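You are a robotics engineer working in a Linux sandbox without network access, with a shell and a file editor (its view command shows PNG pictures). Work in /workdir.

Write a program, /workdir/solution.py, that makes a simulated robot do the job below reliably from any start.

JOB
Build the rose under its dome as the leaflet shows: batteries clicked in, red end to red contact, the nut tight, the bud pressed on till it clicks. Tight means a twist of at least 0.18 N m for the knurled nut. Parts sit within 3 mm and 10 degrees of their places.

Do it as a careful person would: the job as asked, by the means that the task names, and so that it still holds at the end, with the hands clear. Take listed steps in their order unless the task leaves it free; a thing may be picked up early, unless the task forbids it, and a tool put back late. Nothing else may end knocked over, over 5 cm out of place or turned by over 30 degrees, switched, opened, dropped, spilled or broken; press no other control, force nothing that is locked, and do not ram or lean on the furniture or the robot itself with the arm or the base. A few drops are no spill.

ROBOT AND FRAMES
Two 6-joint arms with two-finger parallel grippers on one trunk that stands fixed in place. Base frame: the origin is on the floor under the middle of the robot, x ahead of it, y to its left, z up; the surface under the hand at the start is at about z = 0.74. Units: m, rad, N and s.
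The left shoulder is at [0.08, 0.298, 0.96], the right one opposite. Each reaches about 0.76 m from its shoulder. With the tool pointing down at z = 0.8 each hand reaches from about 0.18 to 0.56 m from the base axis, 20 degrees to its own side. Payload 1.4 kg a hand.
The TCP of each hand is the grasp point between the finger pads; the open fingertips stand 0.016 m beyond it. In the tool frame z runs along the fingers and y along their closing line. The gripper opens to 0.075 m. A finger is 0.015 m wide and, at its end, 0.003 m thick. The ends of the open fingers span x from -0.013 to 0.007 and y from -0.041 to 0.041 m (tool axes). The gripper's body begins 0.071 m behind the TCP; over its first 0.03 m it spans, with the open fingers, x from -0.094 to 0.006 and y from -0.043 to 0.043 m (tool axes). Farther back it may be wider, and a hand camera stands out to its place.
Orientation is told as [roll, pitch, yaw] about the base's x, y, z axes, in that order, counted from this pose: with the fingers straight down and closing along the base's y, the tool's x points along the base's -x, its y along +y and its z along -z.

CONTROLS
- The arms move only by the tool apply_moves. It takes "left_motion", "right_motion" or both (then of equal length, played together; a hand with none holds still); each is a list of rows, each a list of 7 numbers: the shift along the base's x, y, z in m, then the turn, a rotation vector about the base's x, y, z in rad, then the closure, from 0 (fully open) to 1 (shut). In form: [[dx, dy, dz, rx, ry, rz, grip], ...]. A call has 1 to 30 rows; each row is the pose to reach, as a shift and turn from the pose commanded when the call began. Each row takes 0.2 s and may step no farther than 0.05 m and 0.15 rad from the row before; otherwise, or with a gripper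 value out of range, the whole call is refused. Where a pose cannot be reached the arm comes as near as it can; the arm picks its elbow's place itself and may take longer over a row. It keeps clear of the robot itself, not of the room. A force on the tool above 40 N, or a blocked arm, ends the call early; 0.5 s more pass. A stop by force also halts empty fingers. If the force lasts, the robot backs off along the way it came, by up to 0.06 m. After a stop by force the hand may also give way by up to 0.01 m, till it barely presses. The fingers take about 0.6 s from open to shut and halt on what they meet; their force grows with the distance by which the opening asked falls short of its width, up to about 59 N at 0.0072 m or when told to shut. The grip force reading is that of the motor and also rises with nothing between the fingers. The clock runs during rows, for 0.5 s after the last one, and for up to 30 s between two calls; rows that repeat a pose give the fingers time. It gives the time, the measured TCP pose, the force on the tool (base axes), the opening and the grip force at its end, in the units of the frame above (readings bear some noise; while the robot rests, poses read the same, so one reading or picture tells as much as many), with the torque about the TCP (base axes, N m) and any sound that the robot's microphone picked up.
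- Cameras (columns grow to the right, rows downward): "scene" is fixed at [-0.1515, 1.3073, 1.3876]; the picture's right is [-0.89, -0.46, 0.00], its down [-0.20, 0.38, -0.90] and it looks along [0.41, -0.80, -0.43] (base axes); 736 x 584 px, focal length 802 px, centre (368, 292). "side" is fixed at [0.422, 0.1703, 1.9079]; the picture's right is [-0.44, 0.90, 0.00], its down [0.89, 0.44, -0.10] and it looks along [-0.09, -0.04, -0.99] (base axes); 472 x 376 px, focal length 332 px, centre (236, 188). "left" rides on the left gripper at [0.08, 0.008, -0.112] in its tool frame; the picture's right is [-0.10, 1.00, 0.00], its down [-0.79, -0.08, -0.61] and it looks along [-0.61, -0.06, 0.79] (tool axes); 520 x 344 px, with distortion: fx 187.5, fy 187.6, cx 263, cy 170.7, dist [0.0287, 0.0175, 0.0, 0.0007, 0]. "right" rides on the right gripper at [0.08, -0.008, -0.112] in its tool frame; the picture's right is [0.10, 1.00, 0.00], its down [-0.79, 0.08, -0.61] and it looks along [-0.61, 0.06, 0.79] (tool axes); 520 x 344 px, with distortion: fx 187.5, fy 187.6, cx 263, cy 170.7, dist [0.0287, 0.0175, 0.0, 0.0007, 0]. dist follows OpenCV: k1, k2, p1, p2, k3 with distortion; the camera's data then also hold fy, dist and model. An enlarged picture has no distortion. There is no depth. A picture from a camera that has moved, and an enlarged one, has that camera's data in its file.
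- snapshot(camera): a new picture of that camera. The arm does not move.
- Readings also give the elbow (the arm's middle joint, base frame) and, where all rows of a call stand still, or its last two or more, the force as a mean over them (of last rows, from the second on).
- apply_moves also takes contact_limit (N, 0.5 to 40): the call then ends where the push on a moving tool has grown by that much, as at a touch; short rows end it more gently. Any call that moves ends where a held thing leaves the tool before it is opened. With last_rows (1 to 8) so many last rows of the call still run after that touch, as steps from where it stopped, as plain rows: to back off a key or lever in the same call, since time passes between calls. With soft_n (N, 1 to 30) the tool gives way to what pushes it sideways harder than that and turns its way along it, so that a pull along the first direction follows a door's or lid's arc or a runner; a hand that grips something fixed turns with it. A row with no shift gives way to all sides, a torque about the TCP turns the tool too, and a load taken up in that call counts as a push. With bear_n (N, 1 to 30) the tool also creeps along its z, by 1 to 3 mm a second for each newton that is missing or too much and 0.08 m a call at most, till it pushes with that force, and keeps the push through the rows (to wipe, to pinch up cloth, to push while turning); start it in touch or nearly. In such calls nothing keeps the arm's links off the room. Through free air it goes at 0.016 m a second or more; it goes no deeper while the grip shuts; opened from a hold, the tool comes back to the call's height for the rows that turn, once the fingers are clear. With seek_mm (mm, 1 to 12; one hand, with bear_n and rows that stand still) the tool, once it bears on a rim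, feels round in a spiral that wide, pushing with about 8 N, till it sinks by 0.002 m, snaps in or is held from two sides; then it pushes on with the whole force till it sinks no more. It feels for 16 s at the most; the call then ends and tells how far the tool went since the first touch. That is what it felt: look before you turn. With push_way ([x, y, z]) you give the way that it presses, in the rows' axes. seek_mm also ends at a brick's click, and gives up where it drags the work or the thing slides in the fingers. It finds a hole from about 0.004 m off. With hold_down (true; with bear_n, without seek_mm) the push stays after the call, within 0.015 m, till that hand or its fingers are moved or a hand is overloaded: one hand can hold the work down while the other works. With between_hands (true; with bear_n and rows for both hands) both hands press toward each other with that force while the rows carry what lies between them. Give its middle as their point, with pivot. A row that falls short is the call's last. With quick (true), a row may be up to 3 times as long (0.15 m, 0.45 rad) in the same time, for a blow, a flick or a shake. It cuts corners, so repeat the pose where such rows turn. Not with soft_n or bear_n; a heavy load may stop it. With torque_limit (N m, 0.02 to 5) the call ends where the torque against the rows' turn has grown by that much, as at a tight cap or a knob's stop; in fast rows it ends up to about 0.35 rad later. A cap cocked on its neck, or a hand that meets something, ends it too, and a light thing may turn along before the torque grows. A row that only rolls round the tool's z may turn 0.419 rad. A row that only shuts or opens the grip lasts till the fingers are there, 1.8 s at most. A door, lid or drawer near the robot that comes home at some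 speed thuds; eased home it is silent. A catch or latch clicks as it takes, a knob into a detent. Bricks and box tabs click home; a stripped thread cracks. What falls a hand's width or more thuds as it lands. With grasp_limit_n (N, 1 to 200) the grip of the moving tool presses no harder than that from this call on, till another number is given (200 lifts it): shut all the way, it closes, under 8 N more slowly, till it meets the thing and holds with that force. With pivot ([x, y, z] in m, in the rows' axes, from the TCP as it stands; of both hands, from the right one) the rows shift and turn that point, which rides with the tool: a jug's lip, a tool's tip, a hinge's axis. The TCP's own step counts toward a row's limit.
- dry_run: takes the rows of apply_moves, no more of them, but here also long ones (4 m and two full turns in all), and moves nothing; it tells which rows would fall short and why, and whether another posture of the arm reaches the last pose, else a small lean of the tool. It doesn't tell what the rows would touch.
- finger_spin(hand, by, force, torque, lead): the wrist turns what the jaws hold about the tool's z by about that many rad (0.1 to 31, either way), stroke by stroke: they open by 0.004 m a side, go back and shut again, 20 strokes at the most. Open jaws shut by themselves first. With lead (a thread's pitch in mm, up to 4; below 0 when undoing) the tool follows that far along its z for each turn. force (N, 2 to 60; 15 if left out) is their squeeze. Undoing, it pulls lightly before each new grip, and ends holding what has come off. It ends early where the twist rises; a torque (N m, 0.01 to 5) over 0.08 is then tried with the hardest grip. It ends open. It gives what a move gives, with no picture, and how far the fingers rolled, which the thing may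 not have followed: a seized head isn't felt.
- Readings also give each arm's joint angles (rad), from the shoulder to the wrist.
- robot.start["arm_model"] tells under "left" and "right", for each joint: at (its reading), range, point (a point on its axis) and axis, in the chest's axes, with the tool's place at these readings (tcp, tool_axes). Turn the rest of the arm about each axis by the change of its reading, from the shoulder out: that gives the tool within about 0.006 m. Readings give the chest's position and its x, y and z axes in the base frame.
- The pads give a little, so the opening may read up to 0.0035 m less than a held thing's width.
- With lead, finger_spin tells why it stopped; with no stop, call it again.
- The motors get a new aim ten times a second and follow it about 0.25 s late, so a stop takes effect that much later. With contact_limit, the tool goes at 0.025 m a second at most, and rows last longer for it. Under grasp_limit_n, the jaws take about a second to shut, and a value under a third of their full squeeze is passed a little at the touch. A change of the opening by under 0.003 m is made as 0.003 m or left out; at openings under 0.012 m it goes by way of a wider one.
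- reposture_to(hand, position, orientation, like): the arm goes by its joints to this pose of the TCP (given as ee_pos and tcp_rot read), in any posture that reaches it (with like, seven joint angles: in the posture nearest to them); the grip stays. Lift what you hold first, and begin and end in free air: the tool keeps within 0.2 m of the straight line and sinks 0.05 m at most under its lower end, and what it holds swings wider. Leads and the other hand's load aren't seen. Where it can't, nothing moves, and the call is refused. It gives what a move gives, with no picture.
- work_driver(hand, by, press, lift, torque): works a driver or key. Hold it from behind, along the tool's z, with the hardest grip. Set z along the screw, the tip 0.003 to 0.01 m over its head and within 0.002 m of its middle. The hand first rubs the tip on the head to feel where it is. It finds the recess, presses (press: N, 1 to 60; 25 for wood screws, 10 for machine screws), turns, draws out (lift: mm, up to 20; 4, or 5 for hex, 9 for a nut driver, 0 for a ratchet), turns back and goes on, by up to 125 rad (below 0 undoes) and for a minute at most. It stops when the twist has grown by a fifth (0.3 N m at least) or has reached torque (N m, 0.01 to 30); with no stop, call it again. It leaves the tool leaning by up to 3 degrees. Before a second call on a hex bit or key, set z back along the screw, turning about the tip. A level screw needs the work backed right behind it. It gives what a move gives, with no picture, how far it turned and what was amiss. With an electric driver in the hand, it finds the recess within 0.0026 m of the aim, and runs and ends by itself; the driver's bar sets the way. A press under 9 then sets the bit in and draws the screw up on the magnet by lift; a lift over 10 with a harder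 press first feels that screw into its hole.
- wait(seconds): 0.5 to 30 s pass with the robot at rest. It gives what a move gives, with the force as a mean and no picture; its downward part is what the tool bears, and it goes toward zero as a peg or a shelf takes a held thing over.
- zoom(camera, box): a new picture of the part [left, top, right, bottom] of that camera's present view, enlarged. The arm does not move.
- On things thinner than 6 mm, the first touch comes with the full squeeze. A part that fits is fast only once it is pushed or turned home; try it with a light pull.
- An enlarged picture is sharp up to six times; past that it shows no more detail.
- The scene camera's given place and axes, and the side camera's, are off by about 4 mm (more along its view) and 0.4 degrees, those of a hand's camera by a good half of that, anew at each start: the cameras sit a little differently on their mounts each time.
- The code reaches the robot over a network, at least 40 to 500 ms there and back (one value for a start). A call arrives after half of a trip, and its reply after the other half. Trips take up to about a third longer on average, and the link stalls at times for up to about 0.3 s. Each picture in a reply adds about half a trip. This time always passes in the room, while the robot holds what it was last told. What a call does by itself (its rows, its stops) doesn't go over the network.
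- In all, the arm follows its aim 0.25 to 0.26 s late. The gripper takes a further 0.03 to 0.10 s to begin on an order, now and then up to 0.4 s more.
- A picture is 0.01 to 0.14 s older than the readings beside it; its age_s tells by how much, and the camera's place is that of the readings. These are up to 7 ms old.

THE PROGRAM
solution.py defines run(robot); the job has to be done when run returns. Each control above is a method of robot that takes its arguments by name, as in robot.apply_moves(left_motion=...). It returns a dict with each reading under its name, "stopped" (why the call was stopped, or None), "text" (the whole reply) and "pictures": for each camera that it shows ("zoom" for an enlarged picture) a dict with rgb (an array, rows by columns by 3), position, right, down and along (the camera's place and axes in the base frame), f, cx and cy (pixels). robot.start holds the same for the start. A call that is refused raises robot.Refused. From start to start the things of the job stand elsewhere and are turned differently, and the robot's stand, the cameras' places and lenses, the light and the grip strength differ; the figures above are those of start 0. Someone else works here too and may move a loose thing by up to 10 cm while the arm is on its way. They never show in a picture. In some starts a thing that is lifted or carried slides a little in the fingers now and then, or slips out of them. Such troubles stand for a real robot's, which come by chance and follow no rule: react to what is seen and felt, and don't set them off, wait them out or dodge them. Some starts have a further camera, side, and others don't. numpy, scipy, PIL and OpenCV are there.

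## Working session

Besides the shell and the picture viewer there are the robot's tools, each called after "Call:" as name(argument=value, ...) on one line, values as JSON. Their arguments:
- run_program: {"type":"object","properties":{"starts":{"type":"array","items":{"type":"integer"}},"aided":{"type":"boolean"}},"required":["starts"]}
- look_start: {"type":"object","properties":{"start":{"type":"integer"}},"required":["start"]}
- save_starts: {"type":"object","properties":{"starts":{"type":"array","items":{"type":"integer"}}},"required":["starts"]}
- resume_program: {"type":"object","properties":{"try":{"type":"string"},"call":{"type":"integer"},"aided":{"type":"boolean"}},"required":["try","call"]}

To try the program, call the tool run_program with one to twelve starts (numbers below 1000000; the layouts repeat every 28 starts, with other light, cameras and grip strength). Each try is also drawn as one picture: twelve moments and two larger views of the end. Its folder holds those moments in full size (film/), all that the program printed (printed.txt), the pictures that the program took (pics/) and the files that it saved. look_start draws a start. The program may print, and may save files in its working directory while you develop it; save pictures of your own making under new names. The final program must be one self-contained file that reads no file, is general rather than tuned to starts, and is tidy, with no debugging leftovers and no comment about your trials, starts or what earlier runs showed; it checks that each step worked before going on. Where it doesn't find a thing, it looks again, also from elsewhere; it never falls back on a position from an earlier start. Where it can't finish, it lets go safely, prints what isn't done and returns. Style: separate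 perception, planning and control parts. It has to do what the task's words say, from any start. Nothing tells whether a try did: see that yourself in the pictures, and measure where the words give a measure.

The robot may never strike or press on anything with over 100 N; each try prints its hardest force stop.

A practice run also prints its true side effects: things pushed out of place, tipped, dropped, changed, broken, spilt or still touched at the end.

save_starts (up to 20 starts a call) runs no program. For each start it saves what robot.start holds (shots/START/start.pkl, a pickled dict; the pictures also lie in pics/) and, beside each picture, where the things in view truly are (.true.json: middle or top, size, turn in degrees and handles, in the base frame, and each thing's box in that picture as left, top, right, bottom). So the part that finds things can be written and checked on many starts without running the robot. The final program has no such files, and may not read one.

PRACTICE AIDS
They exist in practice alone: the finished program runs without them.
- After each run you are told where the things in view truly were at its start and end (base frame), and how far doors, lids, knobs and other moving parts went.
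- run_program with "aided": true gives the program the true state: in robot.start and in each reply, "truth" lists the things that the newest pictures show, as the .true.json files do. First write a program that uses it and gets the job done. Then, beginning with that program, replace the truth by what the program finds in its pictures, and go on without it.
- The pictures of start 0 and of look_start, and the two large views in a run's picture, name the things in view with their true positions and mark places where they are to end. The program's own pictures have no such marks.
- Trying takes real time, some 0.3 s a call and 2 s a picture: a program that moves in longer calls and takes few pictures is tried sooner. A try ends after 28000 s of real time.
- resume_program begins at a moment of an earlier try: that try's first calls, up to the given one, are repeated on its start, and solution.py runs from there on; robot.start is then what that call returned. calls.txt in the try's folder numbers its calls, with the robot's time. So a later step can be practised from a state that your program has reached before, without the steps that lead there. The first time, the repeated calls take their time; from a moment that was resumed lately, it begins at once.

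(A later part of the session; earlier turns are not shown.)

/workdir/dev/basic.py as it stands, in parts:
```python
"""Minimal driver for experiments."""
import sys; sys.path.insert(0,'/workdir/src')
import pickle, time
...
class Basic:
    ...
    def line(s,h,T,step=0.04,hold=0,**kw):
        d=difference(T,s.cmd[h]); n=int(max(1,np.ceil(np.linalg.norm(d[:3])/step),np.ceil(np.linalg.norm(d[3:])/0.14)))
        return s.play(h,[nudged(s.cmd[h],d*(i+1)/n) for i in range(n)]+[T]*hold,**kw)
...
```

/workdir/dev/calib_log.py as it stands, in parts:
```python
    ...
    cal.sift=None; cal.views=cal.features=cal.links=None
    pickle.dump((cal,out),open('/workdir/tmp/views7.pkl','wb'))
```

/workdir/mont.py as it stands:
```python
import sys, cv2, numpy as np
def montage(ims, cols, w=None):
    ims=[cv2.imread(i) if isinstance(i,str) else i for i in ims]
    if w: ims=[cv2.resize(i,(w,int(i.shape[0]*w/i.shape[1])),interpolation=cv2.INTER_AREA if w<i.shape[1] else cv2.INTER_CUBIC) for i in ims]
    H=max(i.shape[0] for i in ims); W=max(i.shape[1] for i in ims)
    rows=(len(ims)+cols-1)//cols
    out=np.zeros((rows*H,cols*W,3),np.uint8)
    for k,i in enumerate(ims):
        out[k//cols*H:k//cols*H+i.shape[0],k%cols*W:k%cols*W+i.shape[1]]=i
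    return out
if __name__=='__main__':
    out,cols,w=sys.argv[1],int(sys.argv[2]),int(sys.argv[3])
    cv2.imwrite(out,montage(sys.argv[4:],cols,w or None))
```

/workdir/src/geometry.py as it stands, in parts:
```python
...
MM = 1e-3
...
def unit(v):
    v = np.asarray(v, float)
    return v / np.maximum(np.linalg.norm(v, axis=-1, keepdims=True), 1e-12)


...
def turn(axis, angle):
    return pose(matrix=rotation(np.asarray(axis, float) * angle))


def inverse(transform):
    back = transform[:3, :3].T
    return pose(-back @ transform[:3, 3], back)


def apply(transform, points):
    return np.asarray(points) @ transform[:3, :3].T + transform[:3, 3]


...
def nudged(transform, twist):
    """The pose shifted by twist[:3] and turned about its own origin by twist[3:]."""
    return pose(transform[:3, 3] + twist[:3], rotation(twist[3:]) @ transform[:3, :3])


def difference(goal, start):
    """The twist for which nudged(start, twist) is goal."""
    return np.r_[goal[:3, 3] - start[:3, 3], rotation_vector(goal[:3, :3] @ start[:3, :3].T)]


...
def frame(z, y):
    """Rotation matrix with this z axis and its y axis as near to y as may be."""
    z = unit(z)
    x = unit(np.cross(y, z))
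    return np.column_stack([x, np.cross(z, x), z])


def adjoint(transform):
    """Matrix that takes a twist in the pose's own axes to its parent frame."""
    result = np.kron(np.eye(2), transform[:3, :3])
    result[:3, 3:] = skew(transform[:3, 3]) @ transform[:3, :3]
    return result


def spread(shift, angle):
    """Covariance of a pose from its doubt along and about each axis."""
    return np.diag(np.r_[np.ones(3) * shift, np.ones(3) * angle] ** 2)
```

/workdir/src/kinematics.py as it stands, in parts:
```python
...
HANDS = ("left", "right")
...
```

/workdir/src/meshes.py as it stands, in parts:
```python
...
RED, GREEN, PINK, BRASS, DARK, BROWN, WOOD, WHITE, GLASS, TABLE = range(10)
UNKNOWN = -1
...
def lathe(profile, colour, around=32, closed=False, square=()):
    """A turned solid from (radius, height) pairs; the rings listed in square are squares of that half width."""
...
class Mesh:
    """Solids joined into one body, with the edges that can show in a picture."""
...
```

View /workdir/tmp/a.jpg

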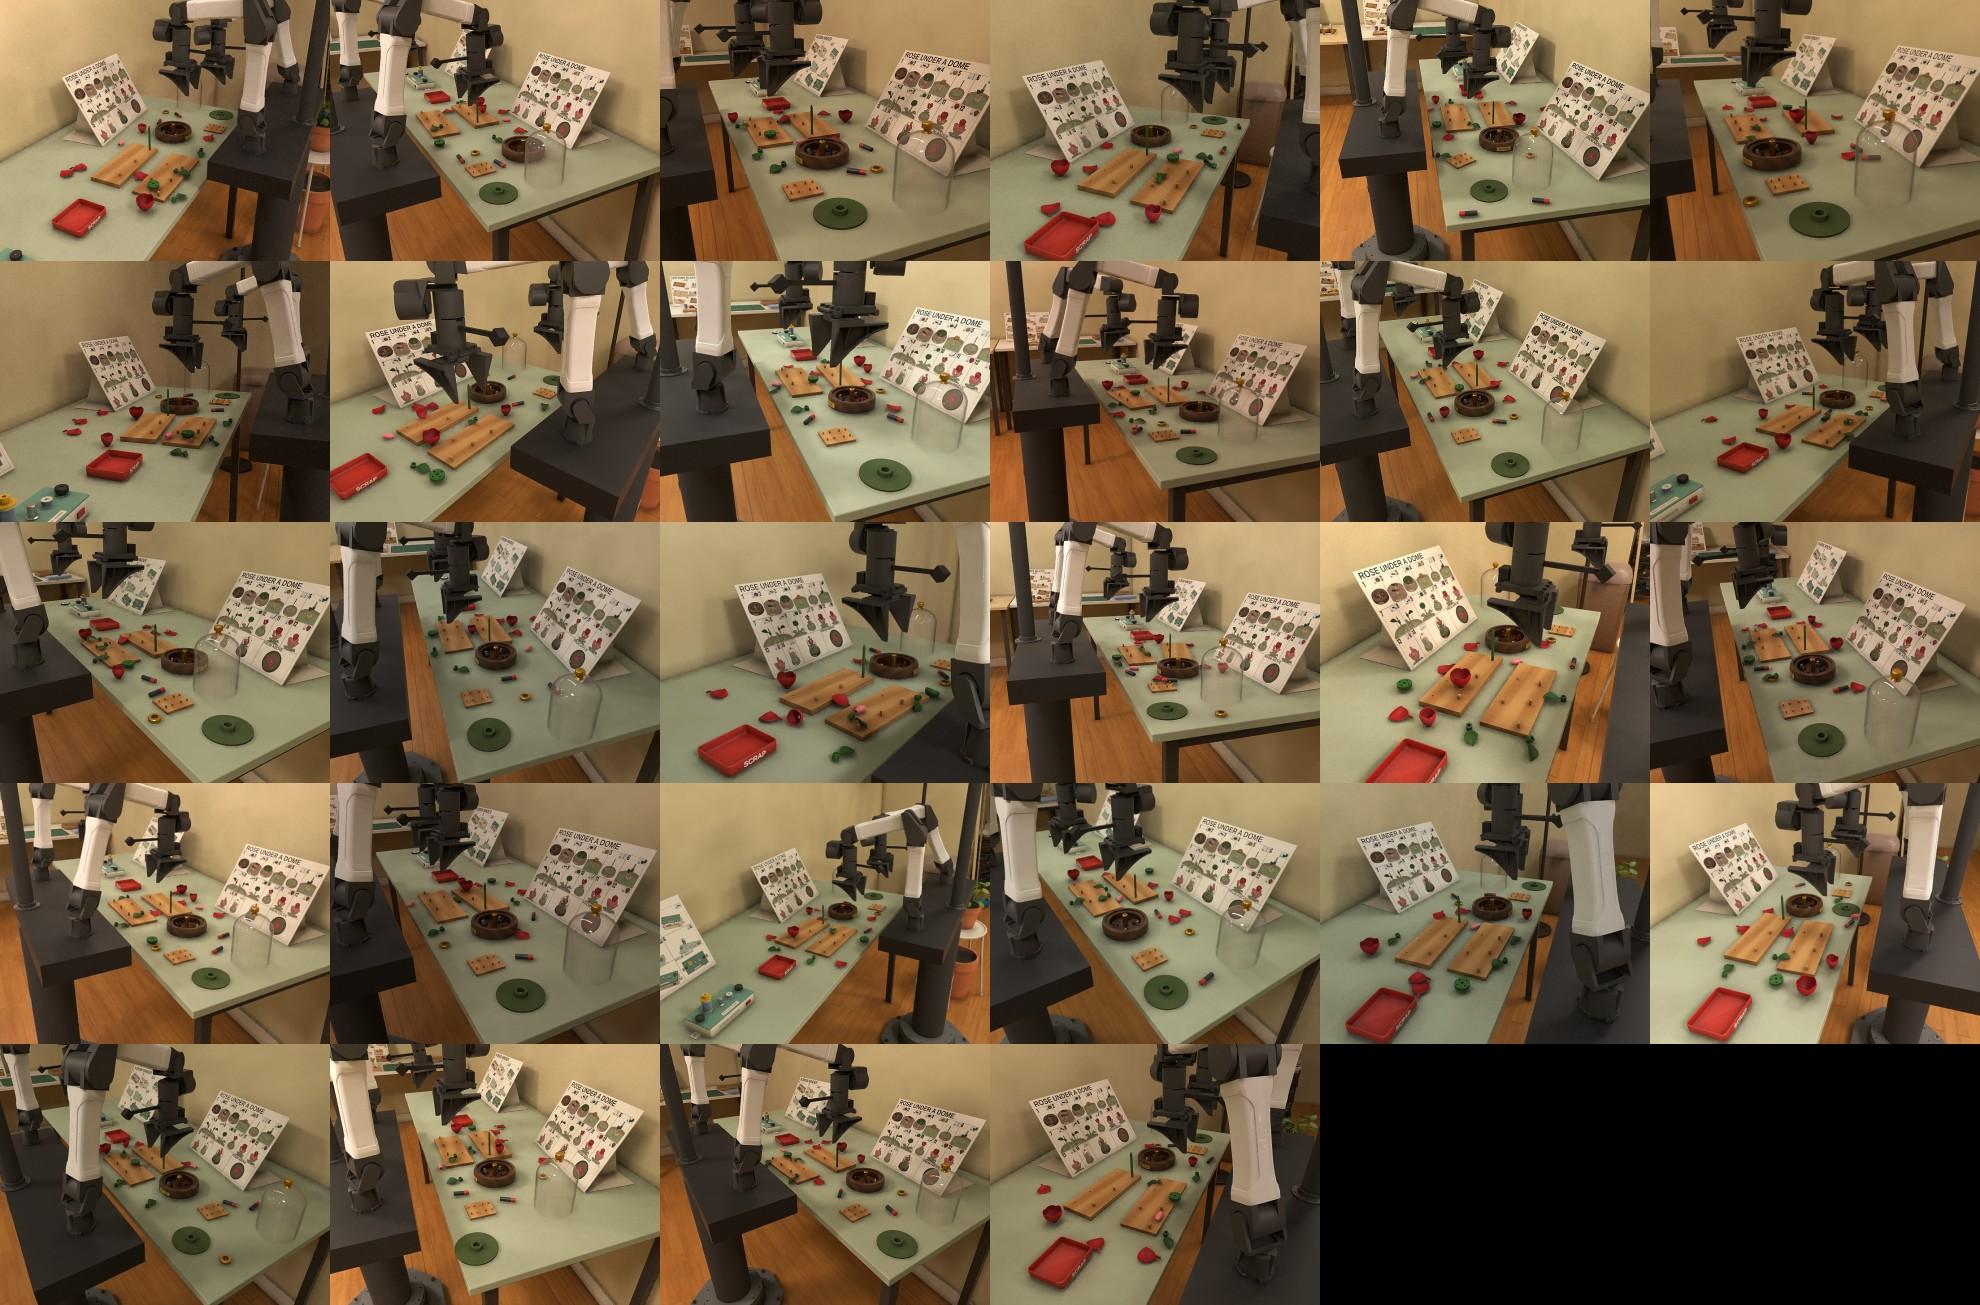

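```bash
cd /workdir; cat > src/colours.py <<'EOF'
import cv2
import numpy as np
from meshes import *

# ----------------------------------------------------------------------------
# Colours, told by log(R/G) and log(B/G) against the table's, and by brightness.
# ----------------------------------------------------------------------------
# colour, middle, spread
SHADES = [
    (RED, (1.45, 0.22, -0.55), (0.40, 0.28, 0.5)),
    (GREEN, (-0.42, -0.42, -0.85), (0.20, 0.28, 0.5)),
    (PINK, (0.65, 0.27, 0.1), (0.15, 0.12, 0.35)),
    (BRASS, (0.45, -1.25, -0.5), (0.22, 0.45, 0.7)),
    (DARK, (0.08, 0.17, -1.15), (0.12, 0.17, 0.45)),
    (BROWN, (0.48, -0.08, -1.0), (0.18, 0.18, 0.5)),
    (WOOD, (0.47, -0.45, 0.1), (0.10, 0.15, 0.35)),
    (WHITE, (0.13, 0.1, 0.4), (0.07, 0.10, 0.3)),
    (TABLE, (0.0, 0.0, 0.1), (0.06, 0.08, 0.35)),
]


def shades(rgb):
    logs = np.log(rgb.astype(np.float32) + 4)
    return np.stack([logs[..., 0] - logs[..., 1], logs[..., 2] - logs[..., 1],
                     np.log((rgb.sum(-1, dtype=np.float32) + 12) / 384)], -1)


def colour_shares(rgb, tint):
    """For each pixel, the chance of each colour."""
    seen = shades(rgb) - np.float32([*tint, 0])
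    chances = np.zeros(rgb.shape[:-1] + (TABLE + 1,), np.float32)
    for colour, middle, width in SHADES:
        off = (seen - np.float32(middle)) / np.float32(width)
        chances[..., colour] += (1 + np.einsum("...i,...i", off, off) / 10) ** -6.5 / np.float32(np.prod(width))
    return chances / chances.sum(-1, keepdims=True)
EOF
cat > src/fitting.py <<'EOF'
import cv2
import numpy as np
from geometry import *
from meshes import *
from colours import *

# ----------------------------------------------------------------------------
# Fitting the poses of meshes to the edges in pictures.
# ----------------------------------------------------------------------------


class Link:
    """A pose that a fit may change, with what was believed of it before (in its own axes)."""

    def __init__(self, transform, covariance):
        self.pose = self.expected = transform
        self.covariance = self.posterior = covariance

    @classmethod
    def upright(cls, transform, covariance):
        """A link whose covariance is given in the parent's axes."""
        back = np.kron(np.eye(2), transform[:3, :3].T)
        return cls(transform, back @ covariance @ back.T)


def chained(links):
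    result = np.eye(4)
    for link in links:
        result = result @ link.pose
    return result


def first_hits(placed, rays):
    """Inverse depth and colour of what these rays meet; placed holds (mesh, pose in the camera's frame)."""
    low, high = rays[:, :2].min(0), rays[:, :2].max(0)
    corners, colours = [np.zeros((0, 3, 3))], [np.zeros(0, int)]
    for mesh, transform in placed:
        points = apply(transform, mesh.points)
        flat = points[:, :2] / np.maximum(points[:, 2:], 1e-4)
        beyond = np.packbits(np.hstack([flat < low, flat > high, points[:, 2:] < 0.01]), axis=1)[:, 0]
        shown = (np.bitwise_and.reduce(beyond[mesh.faces], 1) == 0) & (mesh.colours != GLASS)
        shown &= (mesh.normals @ inverse(transform)[:3, 3] > mesh.offsets + 1e-7) & (mesh.areas > 2e-8)
        corners.append(points[mesh.faces[shown]])
        colours.append(mesh.colours[shown])
    corners, colours = np.concatenate(corners), np.concatenate(colours)
    if not len(corners):
        return np.zeros(len(rays)), np.full(len(rays), UNKNOWN)
    sides = np.cross(corners[:, [1, 2, 0]], corners[:, [2, 0, 1]])
    sides /= (sides[:, 0] * corners[:, 0]).sum(1)[:, None, None]
    rays = rays.astype(np.float32)
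    within = np.minimum.reduce([rays @ sides[:, i].T.astype(np.float32) for i in range(3)]) >= 0
    nearness = (rays @ sides.sum(1).T.astype(np.float32)) * within
    best = nearness.argmax(1)
    nearest = nearness[np.arange(len(rays)), best]
    return nearest, np.where(nearest > 0, colours[best], UNKNOWN)


class Outline:
    """Points on the edges that a mesh shows in a view, and the picture's edges found across them."""

    STEPS = np.arange(-15, 16)

    def __init__(self, view, mesh, links, others=(), most=260):
        self.view, self.mesh, self.links = view, mesh, links
        placed = self.placement()
        edges, faces, silhouette = mesh.outline(inverse(placed)[:3, 3])
        ends = apply(placed, mesh.points)[edges]
        flat = view.pixels(ends)
        lengths = np.linalg.norm(flat[:, 1] - flat[:, 0], axis=1) * (ends[..., 2].min(1) > 0.02)
        lengths = np.minimum(lengths, view.size[0]) * (flat.max(1) > 0).all(1) * (flat.min(1) < view.size).all(1)
        total = np.cumsum(np.r_[0, lengths])
        marks = np.arange(0.5, total[-1], max(3, total[-1] / (2 * most)))
        which = np.searchsorted(total, marks) - 1
        share = ((marks - total[which]) / lengths[which])[:, None]
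        way = unit(flat[which, 1] - flat[which, 0])
        normals = np.stack([-way[:, 1], way[:, 0]], 1)
        local = ends[which, 0] * (1 - share) + ends[which, 1] * share
        pixels = view.pixels(local)
        kept = np.flatnonzero(view.inside(pixels, 3))
        beyond = np.zeros(0, int)
        if len(kept):
            rays = local[kept] / local[kept, 2:]
            rays[:, :2] += normals[kept] * 0.1 / view.focal
            back = inverse(view.pose)
            nearness, beyond = first_hits([(mesh, placed)] + [(other, back @ at) for other, at in others], rays)
            seen = nearness * (local[kept, 2] - 0.5 * MM) < 1
            kept, beyond = kept[seen], beyond[seen]
        which = which[kept]
        self.edges, self.share = edges[which], share[kept]
        self.points, self.pixels, self.normals = apply(inverse(placed), local[kept]), pixels[kept], normals[kept]
        self.colours, self.beyond, self.silhouette = mesh.colours[faces[which]], beyond, silhouette[which]
        self.scale = view.focal / np.median(local[kept, 2]) if len(kept) else 1.0
        self.matched = np.zeros(len(kept))

    def placement(self):
        return inverse(self.view.pose) @ chained(self.links)

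    def search(self, reach):
        """Looks for edges within this reach, in metres, of each point."""
        self.step = max(1.0, reach * self.scale / 11)
        image, level = self.view.blurred(self.step)
        spots = self.pixels[:, None] + self.normals[:, None] * (self.STEPS * self.step)[:, None]
        at = (spots / 2 ** level).astype(np.float32)
        colours = cv2.remap(image, at[..., 0], at[..., 1], cv2.INTER_LINEAR, borderMode=cv2.BORDER_REPLICATE)
        slope = np.zeros(colours.shape[:2], np.float32)
        slope[:, 1:-1] = np.linalg.norm(colours[:, 2:] - colours[:, :-2], axis=2)
        before, here, after = slope[:, 2:-4], slope[:, 3:-3], slope[:, 4:-2]
        peak = (here > before) & (here >= after) & self.view.inside(spots[:, 3:-3], 1)
        self.offsets = (self.STEPS[3:-3] + peak * (after - before) / (4 * here - 2 * before - 2 * after + 1e-6)) * self.step
        shares = colour_shares(colours, self.view.tint)
        own = shares[np.arange(len(shares)), :, self.colours]
        inner, outer = np.maximum(own[:, :-6], own[:, 1:-5]), np.minimum(own[:, 6:], own[:, 5:-1])
        alike = (self.beyond == self.colours)[:, None]
        fitting = np.where(alike, 0.5 * inner * outer + 0.05, (0.1 + 0.9 * inner) * (1 - 0.85 * outer))
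        fitting[self.colours == GLASS] = 0.5
        self.strengths = peak * here ** 2 / (here ** 2 + 14 ** 2) * fitting

    def measure(self, width):
        """Misses in pixels, their weights, and their slopes by the points in the camera's frame."""
        local = apply(self.placement(), self.points)
        moved = ((self.view.pixels(local) - self.pixels) * self.normals).sum(1)
        width = max(width * self.scale, 0.8 * self.step)
        gaps = self.offsets - moved[:, None]
        chances = self.strengths * np.exp(-0.5 * (gaps / width) ** 2)
        total = chances.sum(1)
        self.matched = total / (total + 0.08)
        noise = max(0.5 * width, 0.6, 0.15 * MM * self.scale) * max(1.0, np.sqrt(self.matched.sum() / 25))
        slopes = np.column_stack([self.normals, -(self.normals * local[:, :2]).sum(1) / local[:, 2]])
        return ((chances * gaps).sum(1) / (total + 1e-9), self.matched / noise ** 2,
                slopes * self.view.focal / local[:, 2:])

    def rows(self, width):
        """Misses, weights, and their slopes by the twist of each link that bears on them."""
        misses, weights, slopes = self.measure(width)
        slopes = slopes @ self.placement()[:3, :3]
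        by_body = np.hstack([slopes, np.cross(self.points, slopes)])
        back, columns = inverse(chained(self.links)), {}
        for sign, links in ((1, self.links), (-1, self.view.links)):
            for index, link in enumerate(links):
                columns[link] = columns.get(link, 0) + sign * by_body @ adjoint(back @ chained(links[:index + 1]))
        return misses, weights, columns


class Fit:
    """Moves the links of bodies and cameras until the bodies' outlines lie on the pictures' edges."""

    def __init__(self, sightings, scenery=lambda view: ()):
        self.sightings, self.scenery = sightings, scenery
        self.links = list({link: None for view, _, links in sightings for link in (*view.links, *links)})
        self.blocks = {link: slice(6 * index, 6 * index + 6) for index, link in enumerate(self.links)}
        self.outlines = []

    def trace(self, reach):
        self.outlines = []
        for view, mesh, links in self.sightings:
            others = [(other, chained(chain)) for seen_in, other, chain in self.sightings
                      if seen_in is view and (other is not mesh or chain is not links)]
            outline = Outline(view, mesh, links, others + list(self.scenery(view)))
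            if len(outline.points) >= 4:
                outline.search(reach)
                self.outlines.append(outline)

    def normal_equations(self, width):
        size = 6 * len(self.links)
        information, pull = np.zeros((size, size)), np.zeros(size)
        for link, block in self.blocks.items():
            information[block, block] = np.linalg.inv(link.covariance + 1e-12 * np.eye(6))
            pull[block] = -information[block, block] @ difference(inverse(link.expected) @ link.pose, np.eye(4))
        for outline in self.outlines:
            misses, weights, columns = outline.rows(width)
            slopes = np.hstack(list(columns.values()))
            where = np.r_[tuple(self.blocks[link] for link in columns)]
            information[np.ix_(where, where)] += (slopes.T * weights) @ slopes
            pull[where] += slopes.T @ (weights * misses)
        return information, pull

    def solve(self, reaches):
        """Searches within each of these reaches in turn."""
        for reach in reaches:
            self.trace(reach)
            for width in np.array([0.6, 0.45, 0.33, 0.25]) * reach:
                information, pull = self.normal_equations(width)
                step = np.linalg.solve(information, pull)
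                for link, block in self.blocks.items():
                    link.pose = link.pose @ nudged(np.eye(4), step[block])
        self.covariance = np.linalg.inv(information)
        for link, block in self.blocks.items():
            link.posterior = self.covariance[block, block]
        return self

    def agreement(self, link):
        """Share of the silhouette points of a link's body that lie on an edge, and their number."""
        matched = np.concatenate([[]] + [outline.matched[outline.beyond != outline.colours]
                                         for outline in self.outlines if outline.links[-1] is link])
        return (matched.mean() if len(matched) else 0.0), len(matched)
EOF
cat > dev/mfit.py <<'EOF'
"""dev: shape fitting to calibrated views"""
import sys; sys.path.insert(0,'/workdir/src'); sys.path.insert(0,'/workdir')
import pickle,time
from fitting import *
from kinematics import *
from mont import montage
np.set_printoptions(precision=3,suppress=True,linewidth=200)
class DV:
    def __init__(s,v,tint,cov=None):
        s.rgb,s.focal,s.centre,s.size,s.camera,s.tint=v.rgb,v.focal,v.centre,v.size,v.camera,tint
        for k in ('part','index','zoom','tools','widths'): setattr(s,k,getattr(v,k,None))
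        s.links=[Link.upright(v.pose,v.covariance if cov is None else cov)]; s.pyr=[cv2.GaussianBlur(s.rgb.astype(np.float32),(0,0),0.6)]
    @property
    def pose(s): return chained(s.links)
    def pixels(s,l): return l[...,:2]*(s.focal/np.maximum(l[...,2:],0.01))+s.centre
    def project(s,P): return s.pixels(apply(inverse(s.pose),P))
    def inside(s,p,m=0): return ((p>=m)&(p<=s.size-1-m)).all(-1)
    def rays(s,px):
        f=(np.asarray(px,float)-s.centre)/s.focal
        return unit(np.concatenate([f,np.ones_like(f[...,:1])],-1)@s.pose[:3,:3].T)
    def blurred(s,step):
        l=int(np.log2(step*1.2))
        while len(s.pyr)<=l: s.pyr.append(cv2.pyrDown(s.pyr[-1]))
        return s.pyr[l],l
def tint_of(vs):
    S=np.vstack([shades(cv2.GaussianBlur(v.rgb,(0,0),1.5)[::4,::4]).reshape(-1,3) for v in vs]); S=S[(S[:,2]>-0.3)&(S[:,2]<0.5)]
    H,a,b=np.histogram2d(S[:,0],S[:,1],[np.arange(-.3,.3,.01),np.arange(-.7,.2,.01)]); H=cv2.GaussianBlur(H,(0,0),1); i,j=np.unravel_index(H.argmax(),H.shape)
    return a[i]+.005,b[j]+.005
def load7():
    cal,vs=pickle.load(open('/workdir/tmp/views7.pkl','rb'))
    tints={c:tint_of([v for v in vs if v.camera==c and v.zoom]) for c in {v.camera for v in vs}}
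    return cal,[DV(v,tints[v.camera]) for v in vs]
class ShapeFit(Fit):
    """build(params)->Mesh; free: dict name->sigma(mm or deg)"""
    def __init__(s,build,params,free,sightings,scenery=lambda v:()):
        s.build,s.params,s.free,s.p0=build,dict(params),free,dict(params); s.raw=sightings
        m=build(s.params); super().__init__([(v,m,l) for v,l in sightings],scenery)
    def run(s,reaches):
        names=list(s.free)
        for reach in reaches:
            m=s.build(s.params); s.mesh=m; s.sightings=[(v,m,l) for v,l in s.raw]; s.trace(reach)
            D=np.array([(s.build({**s.params,n:s.params[n]+0.01}).points-m.points)/0.01 for n in names]).reshape(len(names),-1,3) if names else np.zeros((0,len(m.points),3))
            for o in s.outlines: o.D=D[:,o.edges[:,0]]*(1-o.share)+D[:,o.edges[:,1]]*o.share
            for width in np.array([0.6,0.45,0.33,0.25])*reach:
                H0,g0=s.normal_equations(width); n=len(g0); k=len(names)
                H=np.zeros((n+k,n+k)); H[:n,:n]=H0; g=np.r_[g0,np.zeros(k)]
                for i,nm in enumerate(names): H[n+i,n+i]=s.free[nm]**-2; g[n+i]=-(s.params[nm]-s.p0[nm])/s.free[nm]**2
                for o in s.outlines:
                    mi,w,cols=o.rows(width); sl=o.measure(width)[2]@o.placement()[:3,:3]; Js=np.einsum('kni,ni->nk',o.D,sl)
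                    J=np.hstack(list(cols.values())); wh=np.r_[tuple(s.blocks[l] for l in cols)]
                    X=(J.T*w)@Js; H[wh,n:]+=X; H[n:,wh]+=X.T; H[n:,n:]+=(Js.T*w)@Js; g[n:]+=Js.T@(w*mi)
                st=np.linalg.solve(H,g)
                for l,b in s.blocks.items(): l.pose=l.pose@nudged(np.eye(4),st[b])
                for i,nm in enumerate(names): s.params[nm]+=st[n+i]
                for o in s.outlines: o.points=o.points+np.einsum('kni,k->ni',o.D,st[n:])
        s.sig=dict(zip(names,np.sqrt(np.diag(np.linalg.inv(H)))[n:])); s.mesh=s.build(s.params); s.sightings=[(v,s.mesh,l) for v,l in s.raw]
        return s
    def report(s):
        print(', '.join(f'{n}={s.params[n]:.2f}±{s.sig[n]:.2f}' for n in s.free))
        for l in {l[-1]:0 for v,l in s.raw}: print('pose',l.pose[:3,3]*1e3,Rotation.from_matrix(l.pose[:3,:3]).as_euler('ZYX',degrees=True),'agree %.2f n %d'%s.agreement(l))
def overlay(v,items,size=500,pad=0.12,focus=None,draw=True,others=(),flip=None):
    """items: list of (mesh,links); crop around them"""
    P=v.project(np.vstack([apply(chained(l),m.points) for m,l in items]) if focus is None else focus); lo,hi=np.maximum(P.min(0),0),np.minimum(P.max(0),v.size); c=(lo+hi)/2; h=max((hi-lo).max(),10)*(0.5+pad); k=size/2/h
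    A=np.array([[k,0,size/2-k*c[0]],[0,k,size/2-k*c[1]]])
    if (v.camera in HANDS) if flip is None else flip: A=-A; A[:,2]+=size
    im=cv2.warpAffine(v.rgb[:,:,::-1].copy(),A,(size,size),flags=cv2.INTER_CUBIC); im=(255*(im/255.)**0.7).astype(np.uint8)
    if draw:
        for m,l in items:
            o=Outline(v,m,l,[(a,chained(b)) for a,b in items if b is not l or a is not m]+list(others),most=500)
            for p,sil in zip(o.pixels@A[:,:2].T+A[:,2],o.silhouette): cv2.circle(im,tuple(np.round(p*8).astype(int)),6,(255,255,0) if sil else (0,255,255),-1,cv2.LINE_AA,3)
    cv2.putText(im,str(getattr(v,'index','')),(4,20),0,.6,(255,255,255),2)
    return im
def sheet_out(ims,cols,name='a'): cv2.imwrite(f'/workdir/tmp/{name}.jpg',montage(ims,cols,None),[1,88])
def at(x,y,z,yaw=0,pitch=0,roll=0): return pose(np.array([x,y,z])*1e-3,Rotation.from_euler('ZYX',[yaw,pitch,roll],degrees=True).as_matrix())
EOF
cat > dev/m_base.py <<'EOF'
from mfit import *
cal,V=load7(); print({v.camera:v.tint for v in V})
P=dict(R=76,z0=1.5,zr=36,r1=66,z1=29,r2=52,zf=10,rp=8,zp=54,sq=3.3,bx=30,cy=16,cw=2.5,ci=7,co=9.5,cz=22,cs=13,ky=27,kt=1.2,kw=3.5,kz=25,ch=0.5)
def build(p):
    g=type('o',(),p)
    S=[lathe([(0,g.z0),(g.R,g.z0),(g.R,g.zr-g.ch),(g.R-g.ch,g.zr),(g.r1,g.zr),(g.r1,g.z1),(g.r2,g.z1),(g.r2,g.zf),(0,g.zf)],BROWN,64),
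       lathe([(0,g.zf),(g.rp,g.zf),(g.rp,g.zp),(g.sq,g.zp),(g.sq,g.zp-20),(0,g.zp-20)],BRASS,32,square=(3,4))]
    for sy in (1,-1):
        y=sy*g.bx
        for sx in (1,-1):
            x=sx*g.cy
            S.append(block([x-g.cw,y-g.ci,g.zf],[x+g.cw,y+g.ci,g.cs],DARK))
            for k in (1,-1): S.append(block([x-g.cw,y+k*g.ci,g.zf],[x+g.cw,y+k*g.co,g.cz],DARK))
            S.append(block([sx*g.ky,y-g.kw,g.zf],[sx*(g.ky+g.kt),y+g.kw,g.kz],RED if sx>0 else WHITE))
    return Mesh(*S)
L=[Link(at(435,110,740,-95),spread(0.004,0.03))]
vs=[v for v in V if v.part=='base' and v.zoom and v.index!=128 and v.index!=15]
f=ShapeFit(build,P,{},[(v,L) for v in vs]).run([.006,.004,.003]); f.report()
f=ShapeFit(build,P,{k:3 for k in P if k not in('ch',)},[(v,L) for v in vs]).run([.005,.004,.003,.002,.002,.0015,.001,.001]); f.report()
sheet_out([overlay(v,[(f.mesh,L)],640,0.02) for v in vs[1:7]],3)
EOF
cd dev; time python3 m_base.py
```

```text
{'left': (np.float64(0.005000000000000278), np.float64(-0.1949999999999995)), 'right': (np.float64(0.0350000000000003), np.float64(-0.22499999999999953)), 'scene': (np.float64(0.05500000000000032), np.float64(-0.24499999999999955)), 'side': (np.float64(0.025000000000000296), np.float64(-0.20499999999999952))}

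pose [429.96  107.377 734.175] [-95.706   0.323  -5.472] agree 0.48 n 1123
R=73.05±0.08, z0=0.95±1.05, zr=36.11±1.03, r1=63.88±0.08, z1=29.30±1.03, r2=51.96±0.08, zf=9.64±1.04, rp=7.96±0.11, zp=52.09±1.05, sq=1.44±0.43, bx=29.06±0.10, cy=15.94±0.09, cw=2.88±0.09, ci=7.49±0.16, co=10.33±0.16, cz=20.59±1.05, cs=13.34±1.06, ky=26.31±0.17, kt=1.81±0.24, kw=3.89±0.18, kz=25.41±1.05
pose [428.404 106.245 734.544] [-95.554   0.083  -0.964] agree 0.68 n 1134
real	0m2.576s
user	0m3.779s
sys	0m0.530s
```

View /workdir/tmp/a.jpg

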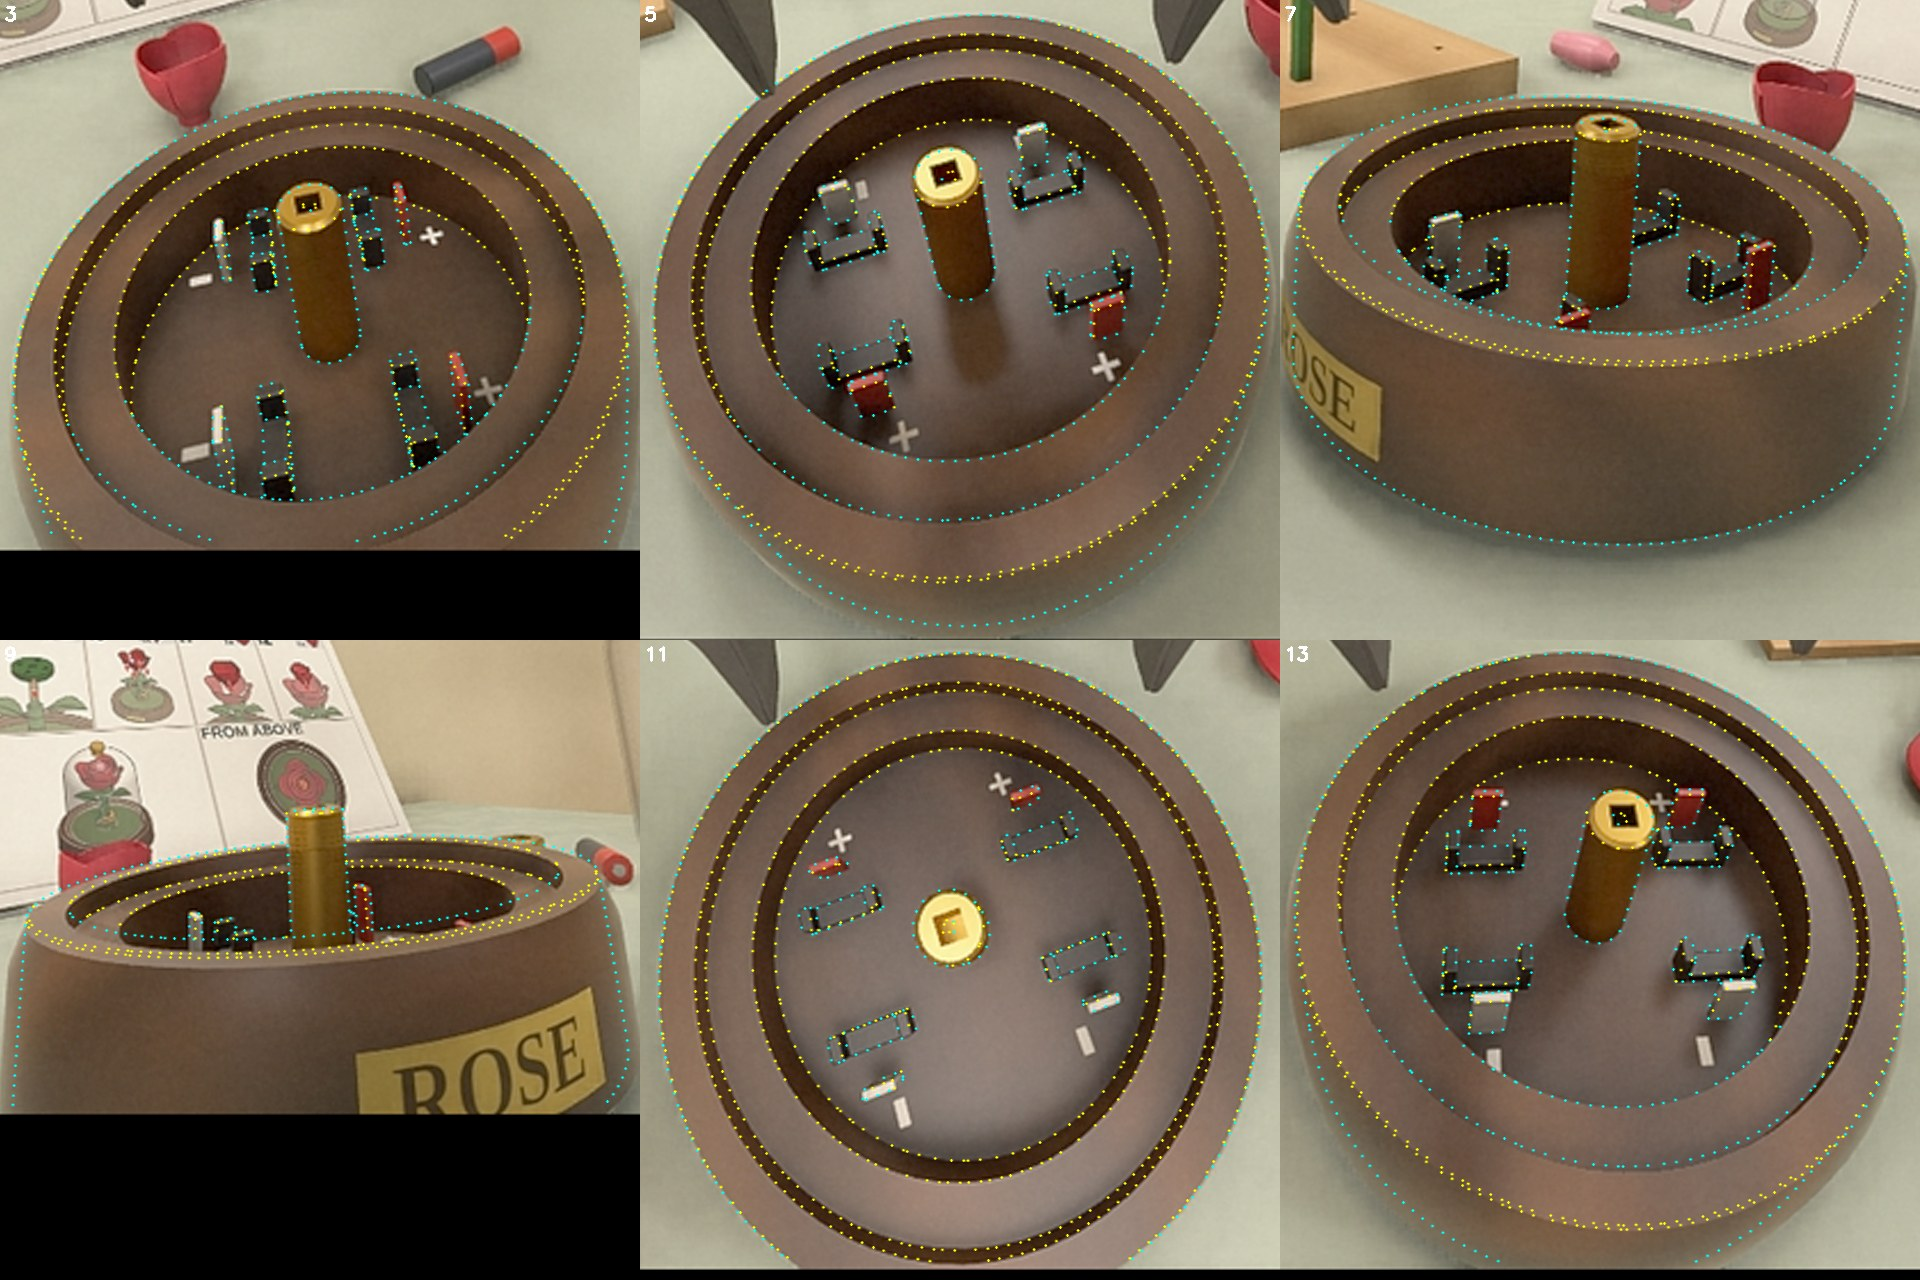

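```bash
cd /workdir/dev; export OMP_NUM_THREADS=1; cat > m_base.py <<'EOF'
from mfit import *
cal,V=load7()
P=dict(R=76,z0=2,zr=37.5,zc=32,R2=73,r1=64,z1=31,r2=52,zf=11,rp=8,zp=54,sq=3.3,bx=29,cy=16,cw=2.9,ci=7.4,co=10.3,cz=22,cs=14.5,ky=26,kt=1.8,kw=3.9,kz=27,ch=1)
def build(p):
    g=type('o',(),p)
    S=[lathe([(0,g.z0),(g.R,g.z0),(g.R,g.zc),(g.R2,g.zr),(g.r1,g.zr),(g.r1,g.z1),(g.r2,g.z1),(g.r2,g.zf),(0,g.zf)],BROWN,64),
       lathe([(0,g.zf),(g.rp,g.zf),(g.rp,g.zp-g.ch),(g.rp-g.ch,g.zp),(g.sq,g.zp),(g.sq,g.zp-20),(0,g.zp-20)],[BRASS]*4+[BRASS]*2,32,square=(4,5))]
    for sy in (1,-1):
        y=sy*g.bx
        for sx in (1,-1):
            x=sx*g.cy
            S.append(block([x-g.cw,y-g.ci,g.zf],[x+g.cw,y+g.ci,g.cs],DARK))
            for k in (1,-1): S.append(block([x-g.cw,y+k*g.ci,g.zf],[x+g.cw,y+k*g.co,g.cz],DARK))
            S.append(block([sx*g.ky,y-g.kw,g.zf],[sx*(g.ky+g.kt),y+g.kw,g.kz],RED if sx>0 else WHITE))
    return Mesh(*S)
L=[Link(at(428.4,106.2,733,-95.5,0,-1),spread(0.004,0.03))]
vs=[v for v in V if v.part=='base' and v.zoom and v.index!=128 and v.index!=15]
f=ShapeFit(build,P,{},[(v,L) for v in vs]).run([.003,.002]); f.report()
f=ShapeFit(build,P,{k:2 for k in P if k not in('zp',)},[(v,L) for v in vs]).run([.002,.002,.0015,.001,.001]); f.report()
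f2=[overlay(v,[(f.mesh,L)],640,0.02) for v in (vs[3],vs[4],V[128])]
sheet_out(f2+[overlay(v,[(f.mesh,L)],640,0.02,focus=apply(L[0].pose,[[.02,.02,.05],[-.02,-.02,.05],[.02,-.02,.02]])) for v in (vs[2],vs[5],vs[6])],3)
EOF
python3 m_base.py; cd ..; python3 - <<'EOF'
import pickle
log=pickle.load(open('runs/007_start0/log.pkl','rb'))
import itertools
print([(i,e['part'],e['cam']) for i,e in enumerate(log) if e['box'] is not None])
EOF
```

```text
pose [428.623 106.183 732.394] [-95.538  -0.211  -0.212] agree 0.66 n 1209
R=75.53±0.11, z0=1.19±0.40, zr=37.04±0.22, zc=28.51±0.97, R2=73.11±0.09, r1=64.45±0.08, z1=30.84±0.23, r2=51.98±0.08, zf=11.13±0.28, rp=7.90±0.11, sq=3.25±0.27, bx=29.05±0.10, cy=16.05±0.09, cw=2.92±0.09, ci=7.48±0.15, co=10.30±0.16, cz=22.29±0.31, cs=14.91±0.34, ky=26.35±0.18, kt=1.84±0.25, kw=3.80±0.18, kz=27.05±0.34, ch=0.22±0.23
pose [428.523 106.239 732.589] [-95.606  -0.197  -0.401] agree 0.73 n 1225
[(1, 'base', 'left'), (3, 'base', 'left'), (5, 'base', 'left'), (7, 'base', 'left'), (9, 'base', 'left'), (11, 'base', 'left'), (13, 'base', 'left'), (15, 'base', 'left'), (17, 'leaf', 'left'), (19, 'leaf', 'left'), (21, 'leaf', 'left'), (23, 'leaf', 'left'), (25, 'leaf', 'left'), (27, 'leaf', 'left'), (29, 'leaf', 'left'), (31, 'leaf', 'left'), (33, 'petal', 'left'), (35, 'petal', 'left'), (37, 'petal', 'left'), (39, 'petal', 'left'), (41, 'petal', 'left'), (43, 'petal', 'left'), (45, 'petal', 'left'), (47, 'calyx', 'left'), (49, 'calyx', 'left'), (51, 'calyx', 'left'), (53, 'calyx', 'left'), (55, 'calyx', 'left'), (57, 'lring', 'left'), (59, 'lring', 'left'), (61, 'lring', 'left'), (63, 'lring', 'left'), (65, 'lring', 'left'), (67, 'lring', 'left'), (69, 'lring', 'left'), (71, 'lring', 'left'), (73, 'stem', 'left'), (75, 'stem', 'left'), (77, 'stem', 'left'),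 (79, 'sring', 'left'), (81, 'sring', 'left'), (83, 'sring', 'left'), (85, 'sring', 'left'), (87, 'sring', 'left'), (89, 'bud', 'left'), (91, 'bud', 'left'), (93, 'bud', 'left'), (95, 'petal2', 'right'), (97, 'petal2', 'right'), (99, 'petal2', 'right'), (101, 'petal2', 'right'), (103, 'petal2', 'right'), (105, 'cover', 'right'), (107, 'cover', 'right'), (109, 'cover', 'right'), (111, 'battery', 'right'), (113, 'battery', 'right'), (115, 'battery', 'right'), (117, 'nut', 'right'), (119, 'nut', 'right'), (121, 'nut', 'right'), (123, 'dome', 'right'), (125, 'dome', 'right'), (127, 'dome', 'right'), (128, 'base', 'scene'), (129, 'base', 'side'), (130, 'leaf', 'scene'), (131, 'leaf', 'side'), (132, 'petal', 'scene'), (133, 'petal', 'side'), (134, 'calyx', 'scene'), (135, 'calyx', 'side'), (136, 'lring', 'scene'), (137, 'lring', 'side'), (138, 'stem', 'scene'), (139, 'stem', 'side'), (140, 'sring', 'scene'), (141, 'sring', 'side'), (142, 'bud', 'scene'), (143, 'bud', 'side'), (144, 'petal2', 'scene'), (145, 'petal2', 'side'), (146, 'cover', 'scene'), (147, 'cover', 'side'), (148, 'battery', 'scene'), (149, 'battery', 'side'), (150, 'nut', 'scene'), (151, 'nut', 'side'), (152, 'dome', 'scene'), (153, 'dome', 'side'), (154, 'grip', 'scene'), (155, 'grip', 'scene'), (156, 'grip', 'scene'), (157, 'grip', 'scene'), (159, 'self', 'left'), (160, 'grip', 'scene'), (161, 'grip', 'scene'), (162, 'grip', 'scene'), (163, 'grip', 'scene'), (164, 'grip', 'scene'), (165, 'grip', 'scene'), (167, 'self', 'left')]
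```

View /workdir/tmp/a.jpg

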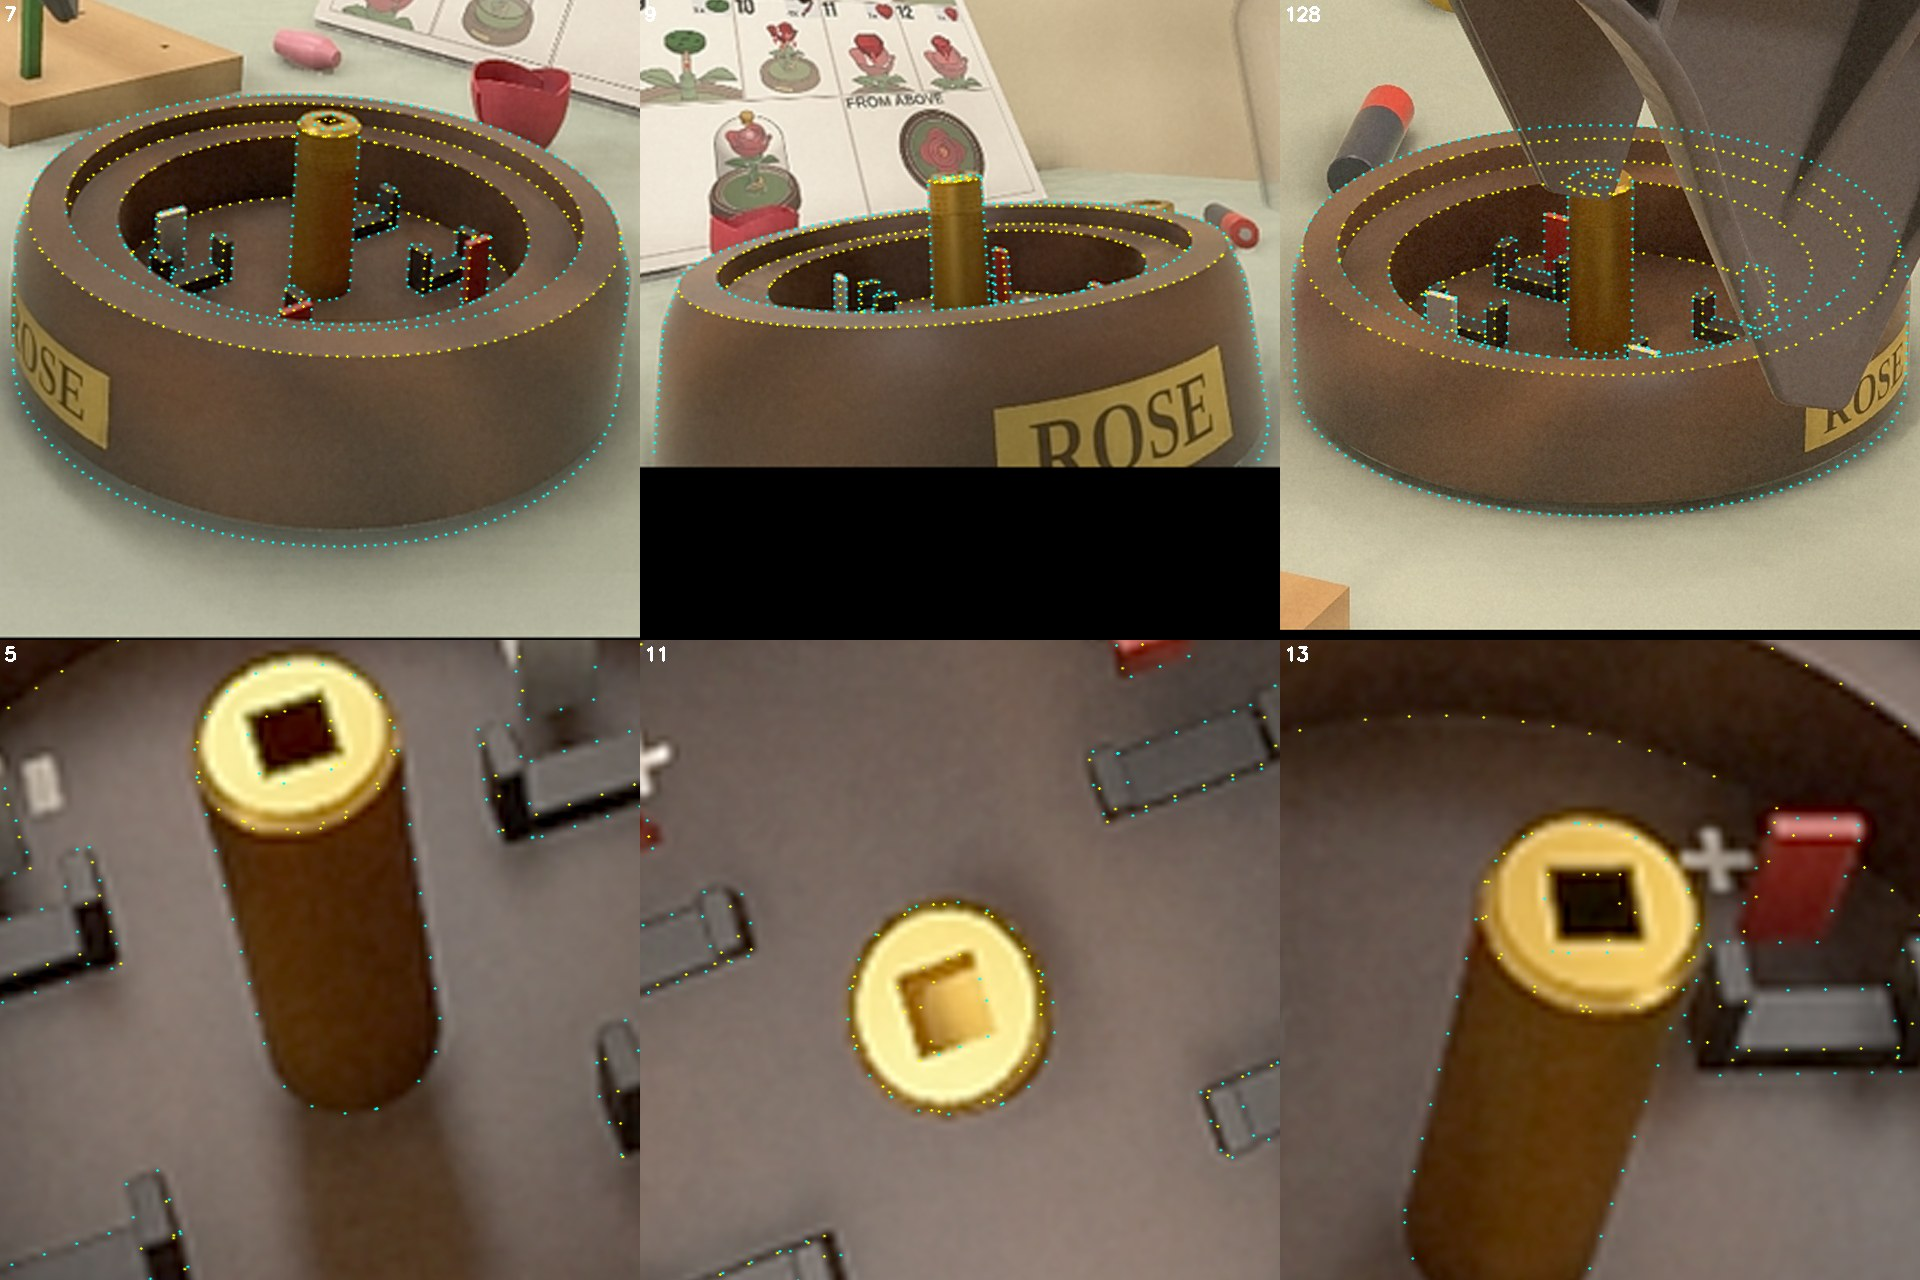

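```bash
cd /workdir/dev; export OMP_NUM_THREADS=1; cat > t.py <<'EOF'
from mfit import *
cal,V=load7()
ims=[]
for i in (154,155,156,157,160,161,162,163,164,165):
    v=V[i]; T=v.tools['left']; e=apply(inverse(T),v.pose[:3,3]); print(i,unit(e),v.widths['left'],v.focal/np.linalg.norm(e)/1000)
    im=v.rgb[:,:,::-1].copy(); im=(255*(im/255.)**0.6).astype(np.uint8)
    for k,c in enumerate([(0,0,255),(0,255,0),(255,0,0)]):
        p=v.project(apply(T,[[0,0,0],np.eye(3)[k]*0.02])); cv2.line(im,tuple(p[0].astype(int)),tuple(p[1].astype(int)),c,1)
    cv2.putText(im,str(i),(4,20),0,.7,(255,255,0),2); ims.append(im)
cv2.imwrite('/workdir/tmp/a.jpg',montage(ims[:9],3,660),[1,88])
EOF
python3 t.py
```

```text
154 [ 0.9   -0.015 -0.436] 0.075 1.8805278957111096
155 [ 0.9   -0.015 -0.436] 0.075 4.635279349429337
156 [ 0.03   0.9   -0.434] 0.075 1.8761369598936797
157 [ 0.03   0.9   -0.434] 0.075 4.624456210795966
160 [ 0.034  0.9   -0.434] 0.0 1.8757441207988776
161 [ 0.034  0.9   -0.434] 0.0 4.623487908784633
162 [-0.848  0.306 -0.432] 0.0 1.8773102258310164
163 [-0.848  0.306 -0.432] 0.0 4.627348172879128
164 [ 0.9   -0.023 -0.435] 0.0 1.8765414342066642
165 [ 0.9   -0.023 -0.435] 0.0 4.625453192247094
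```

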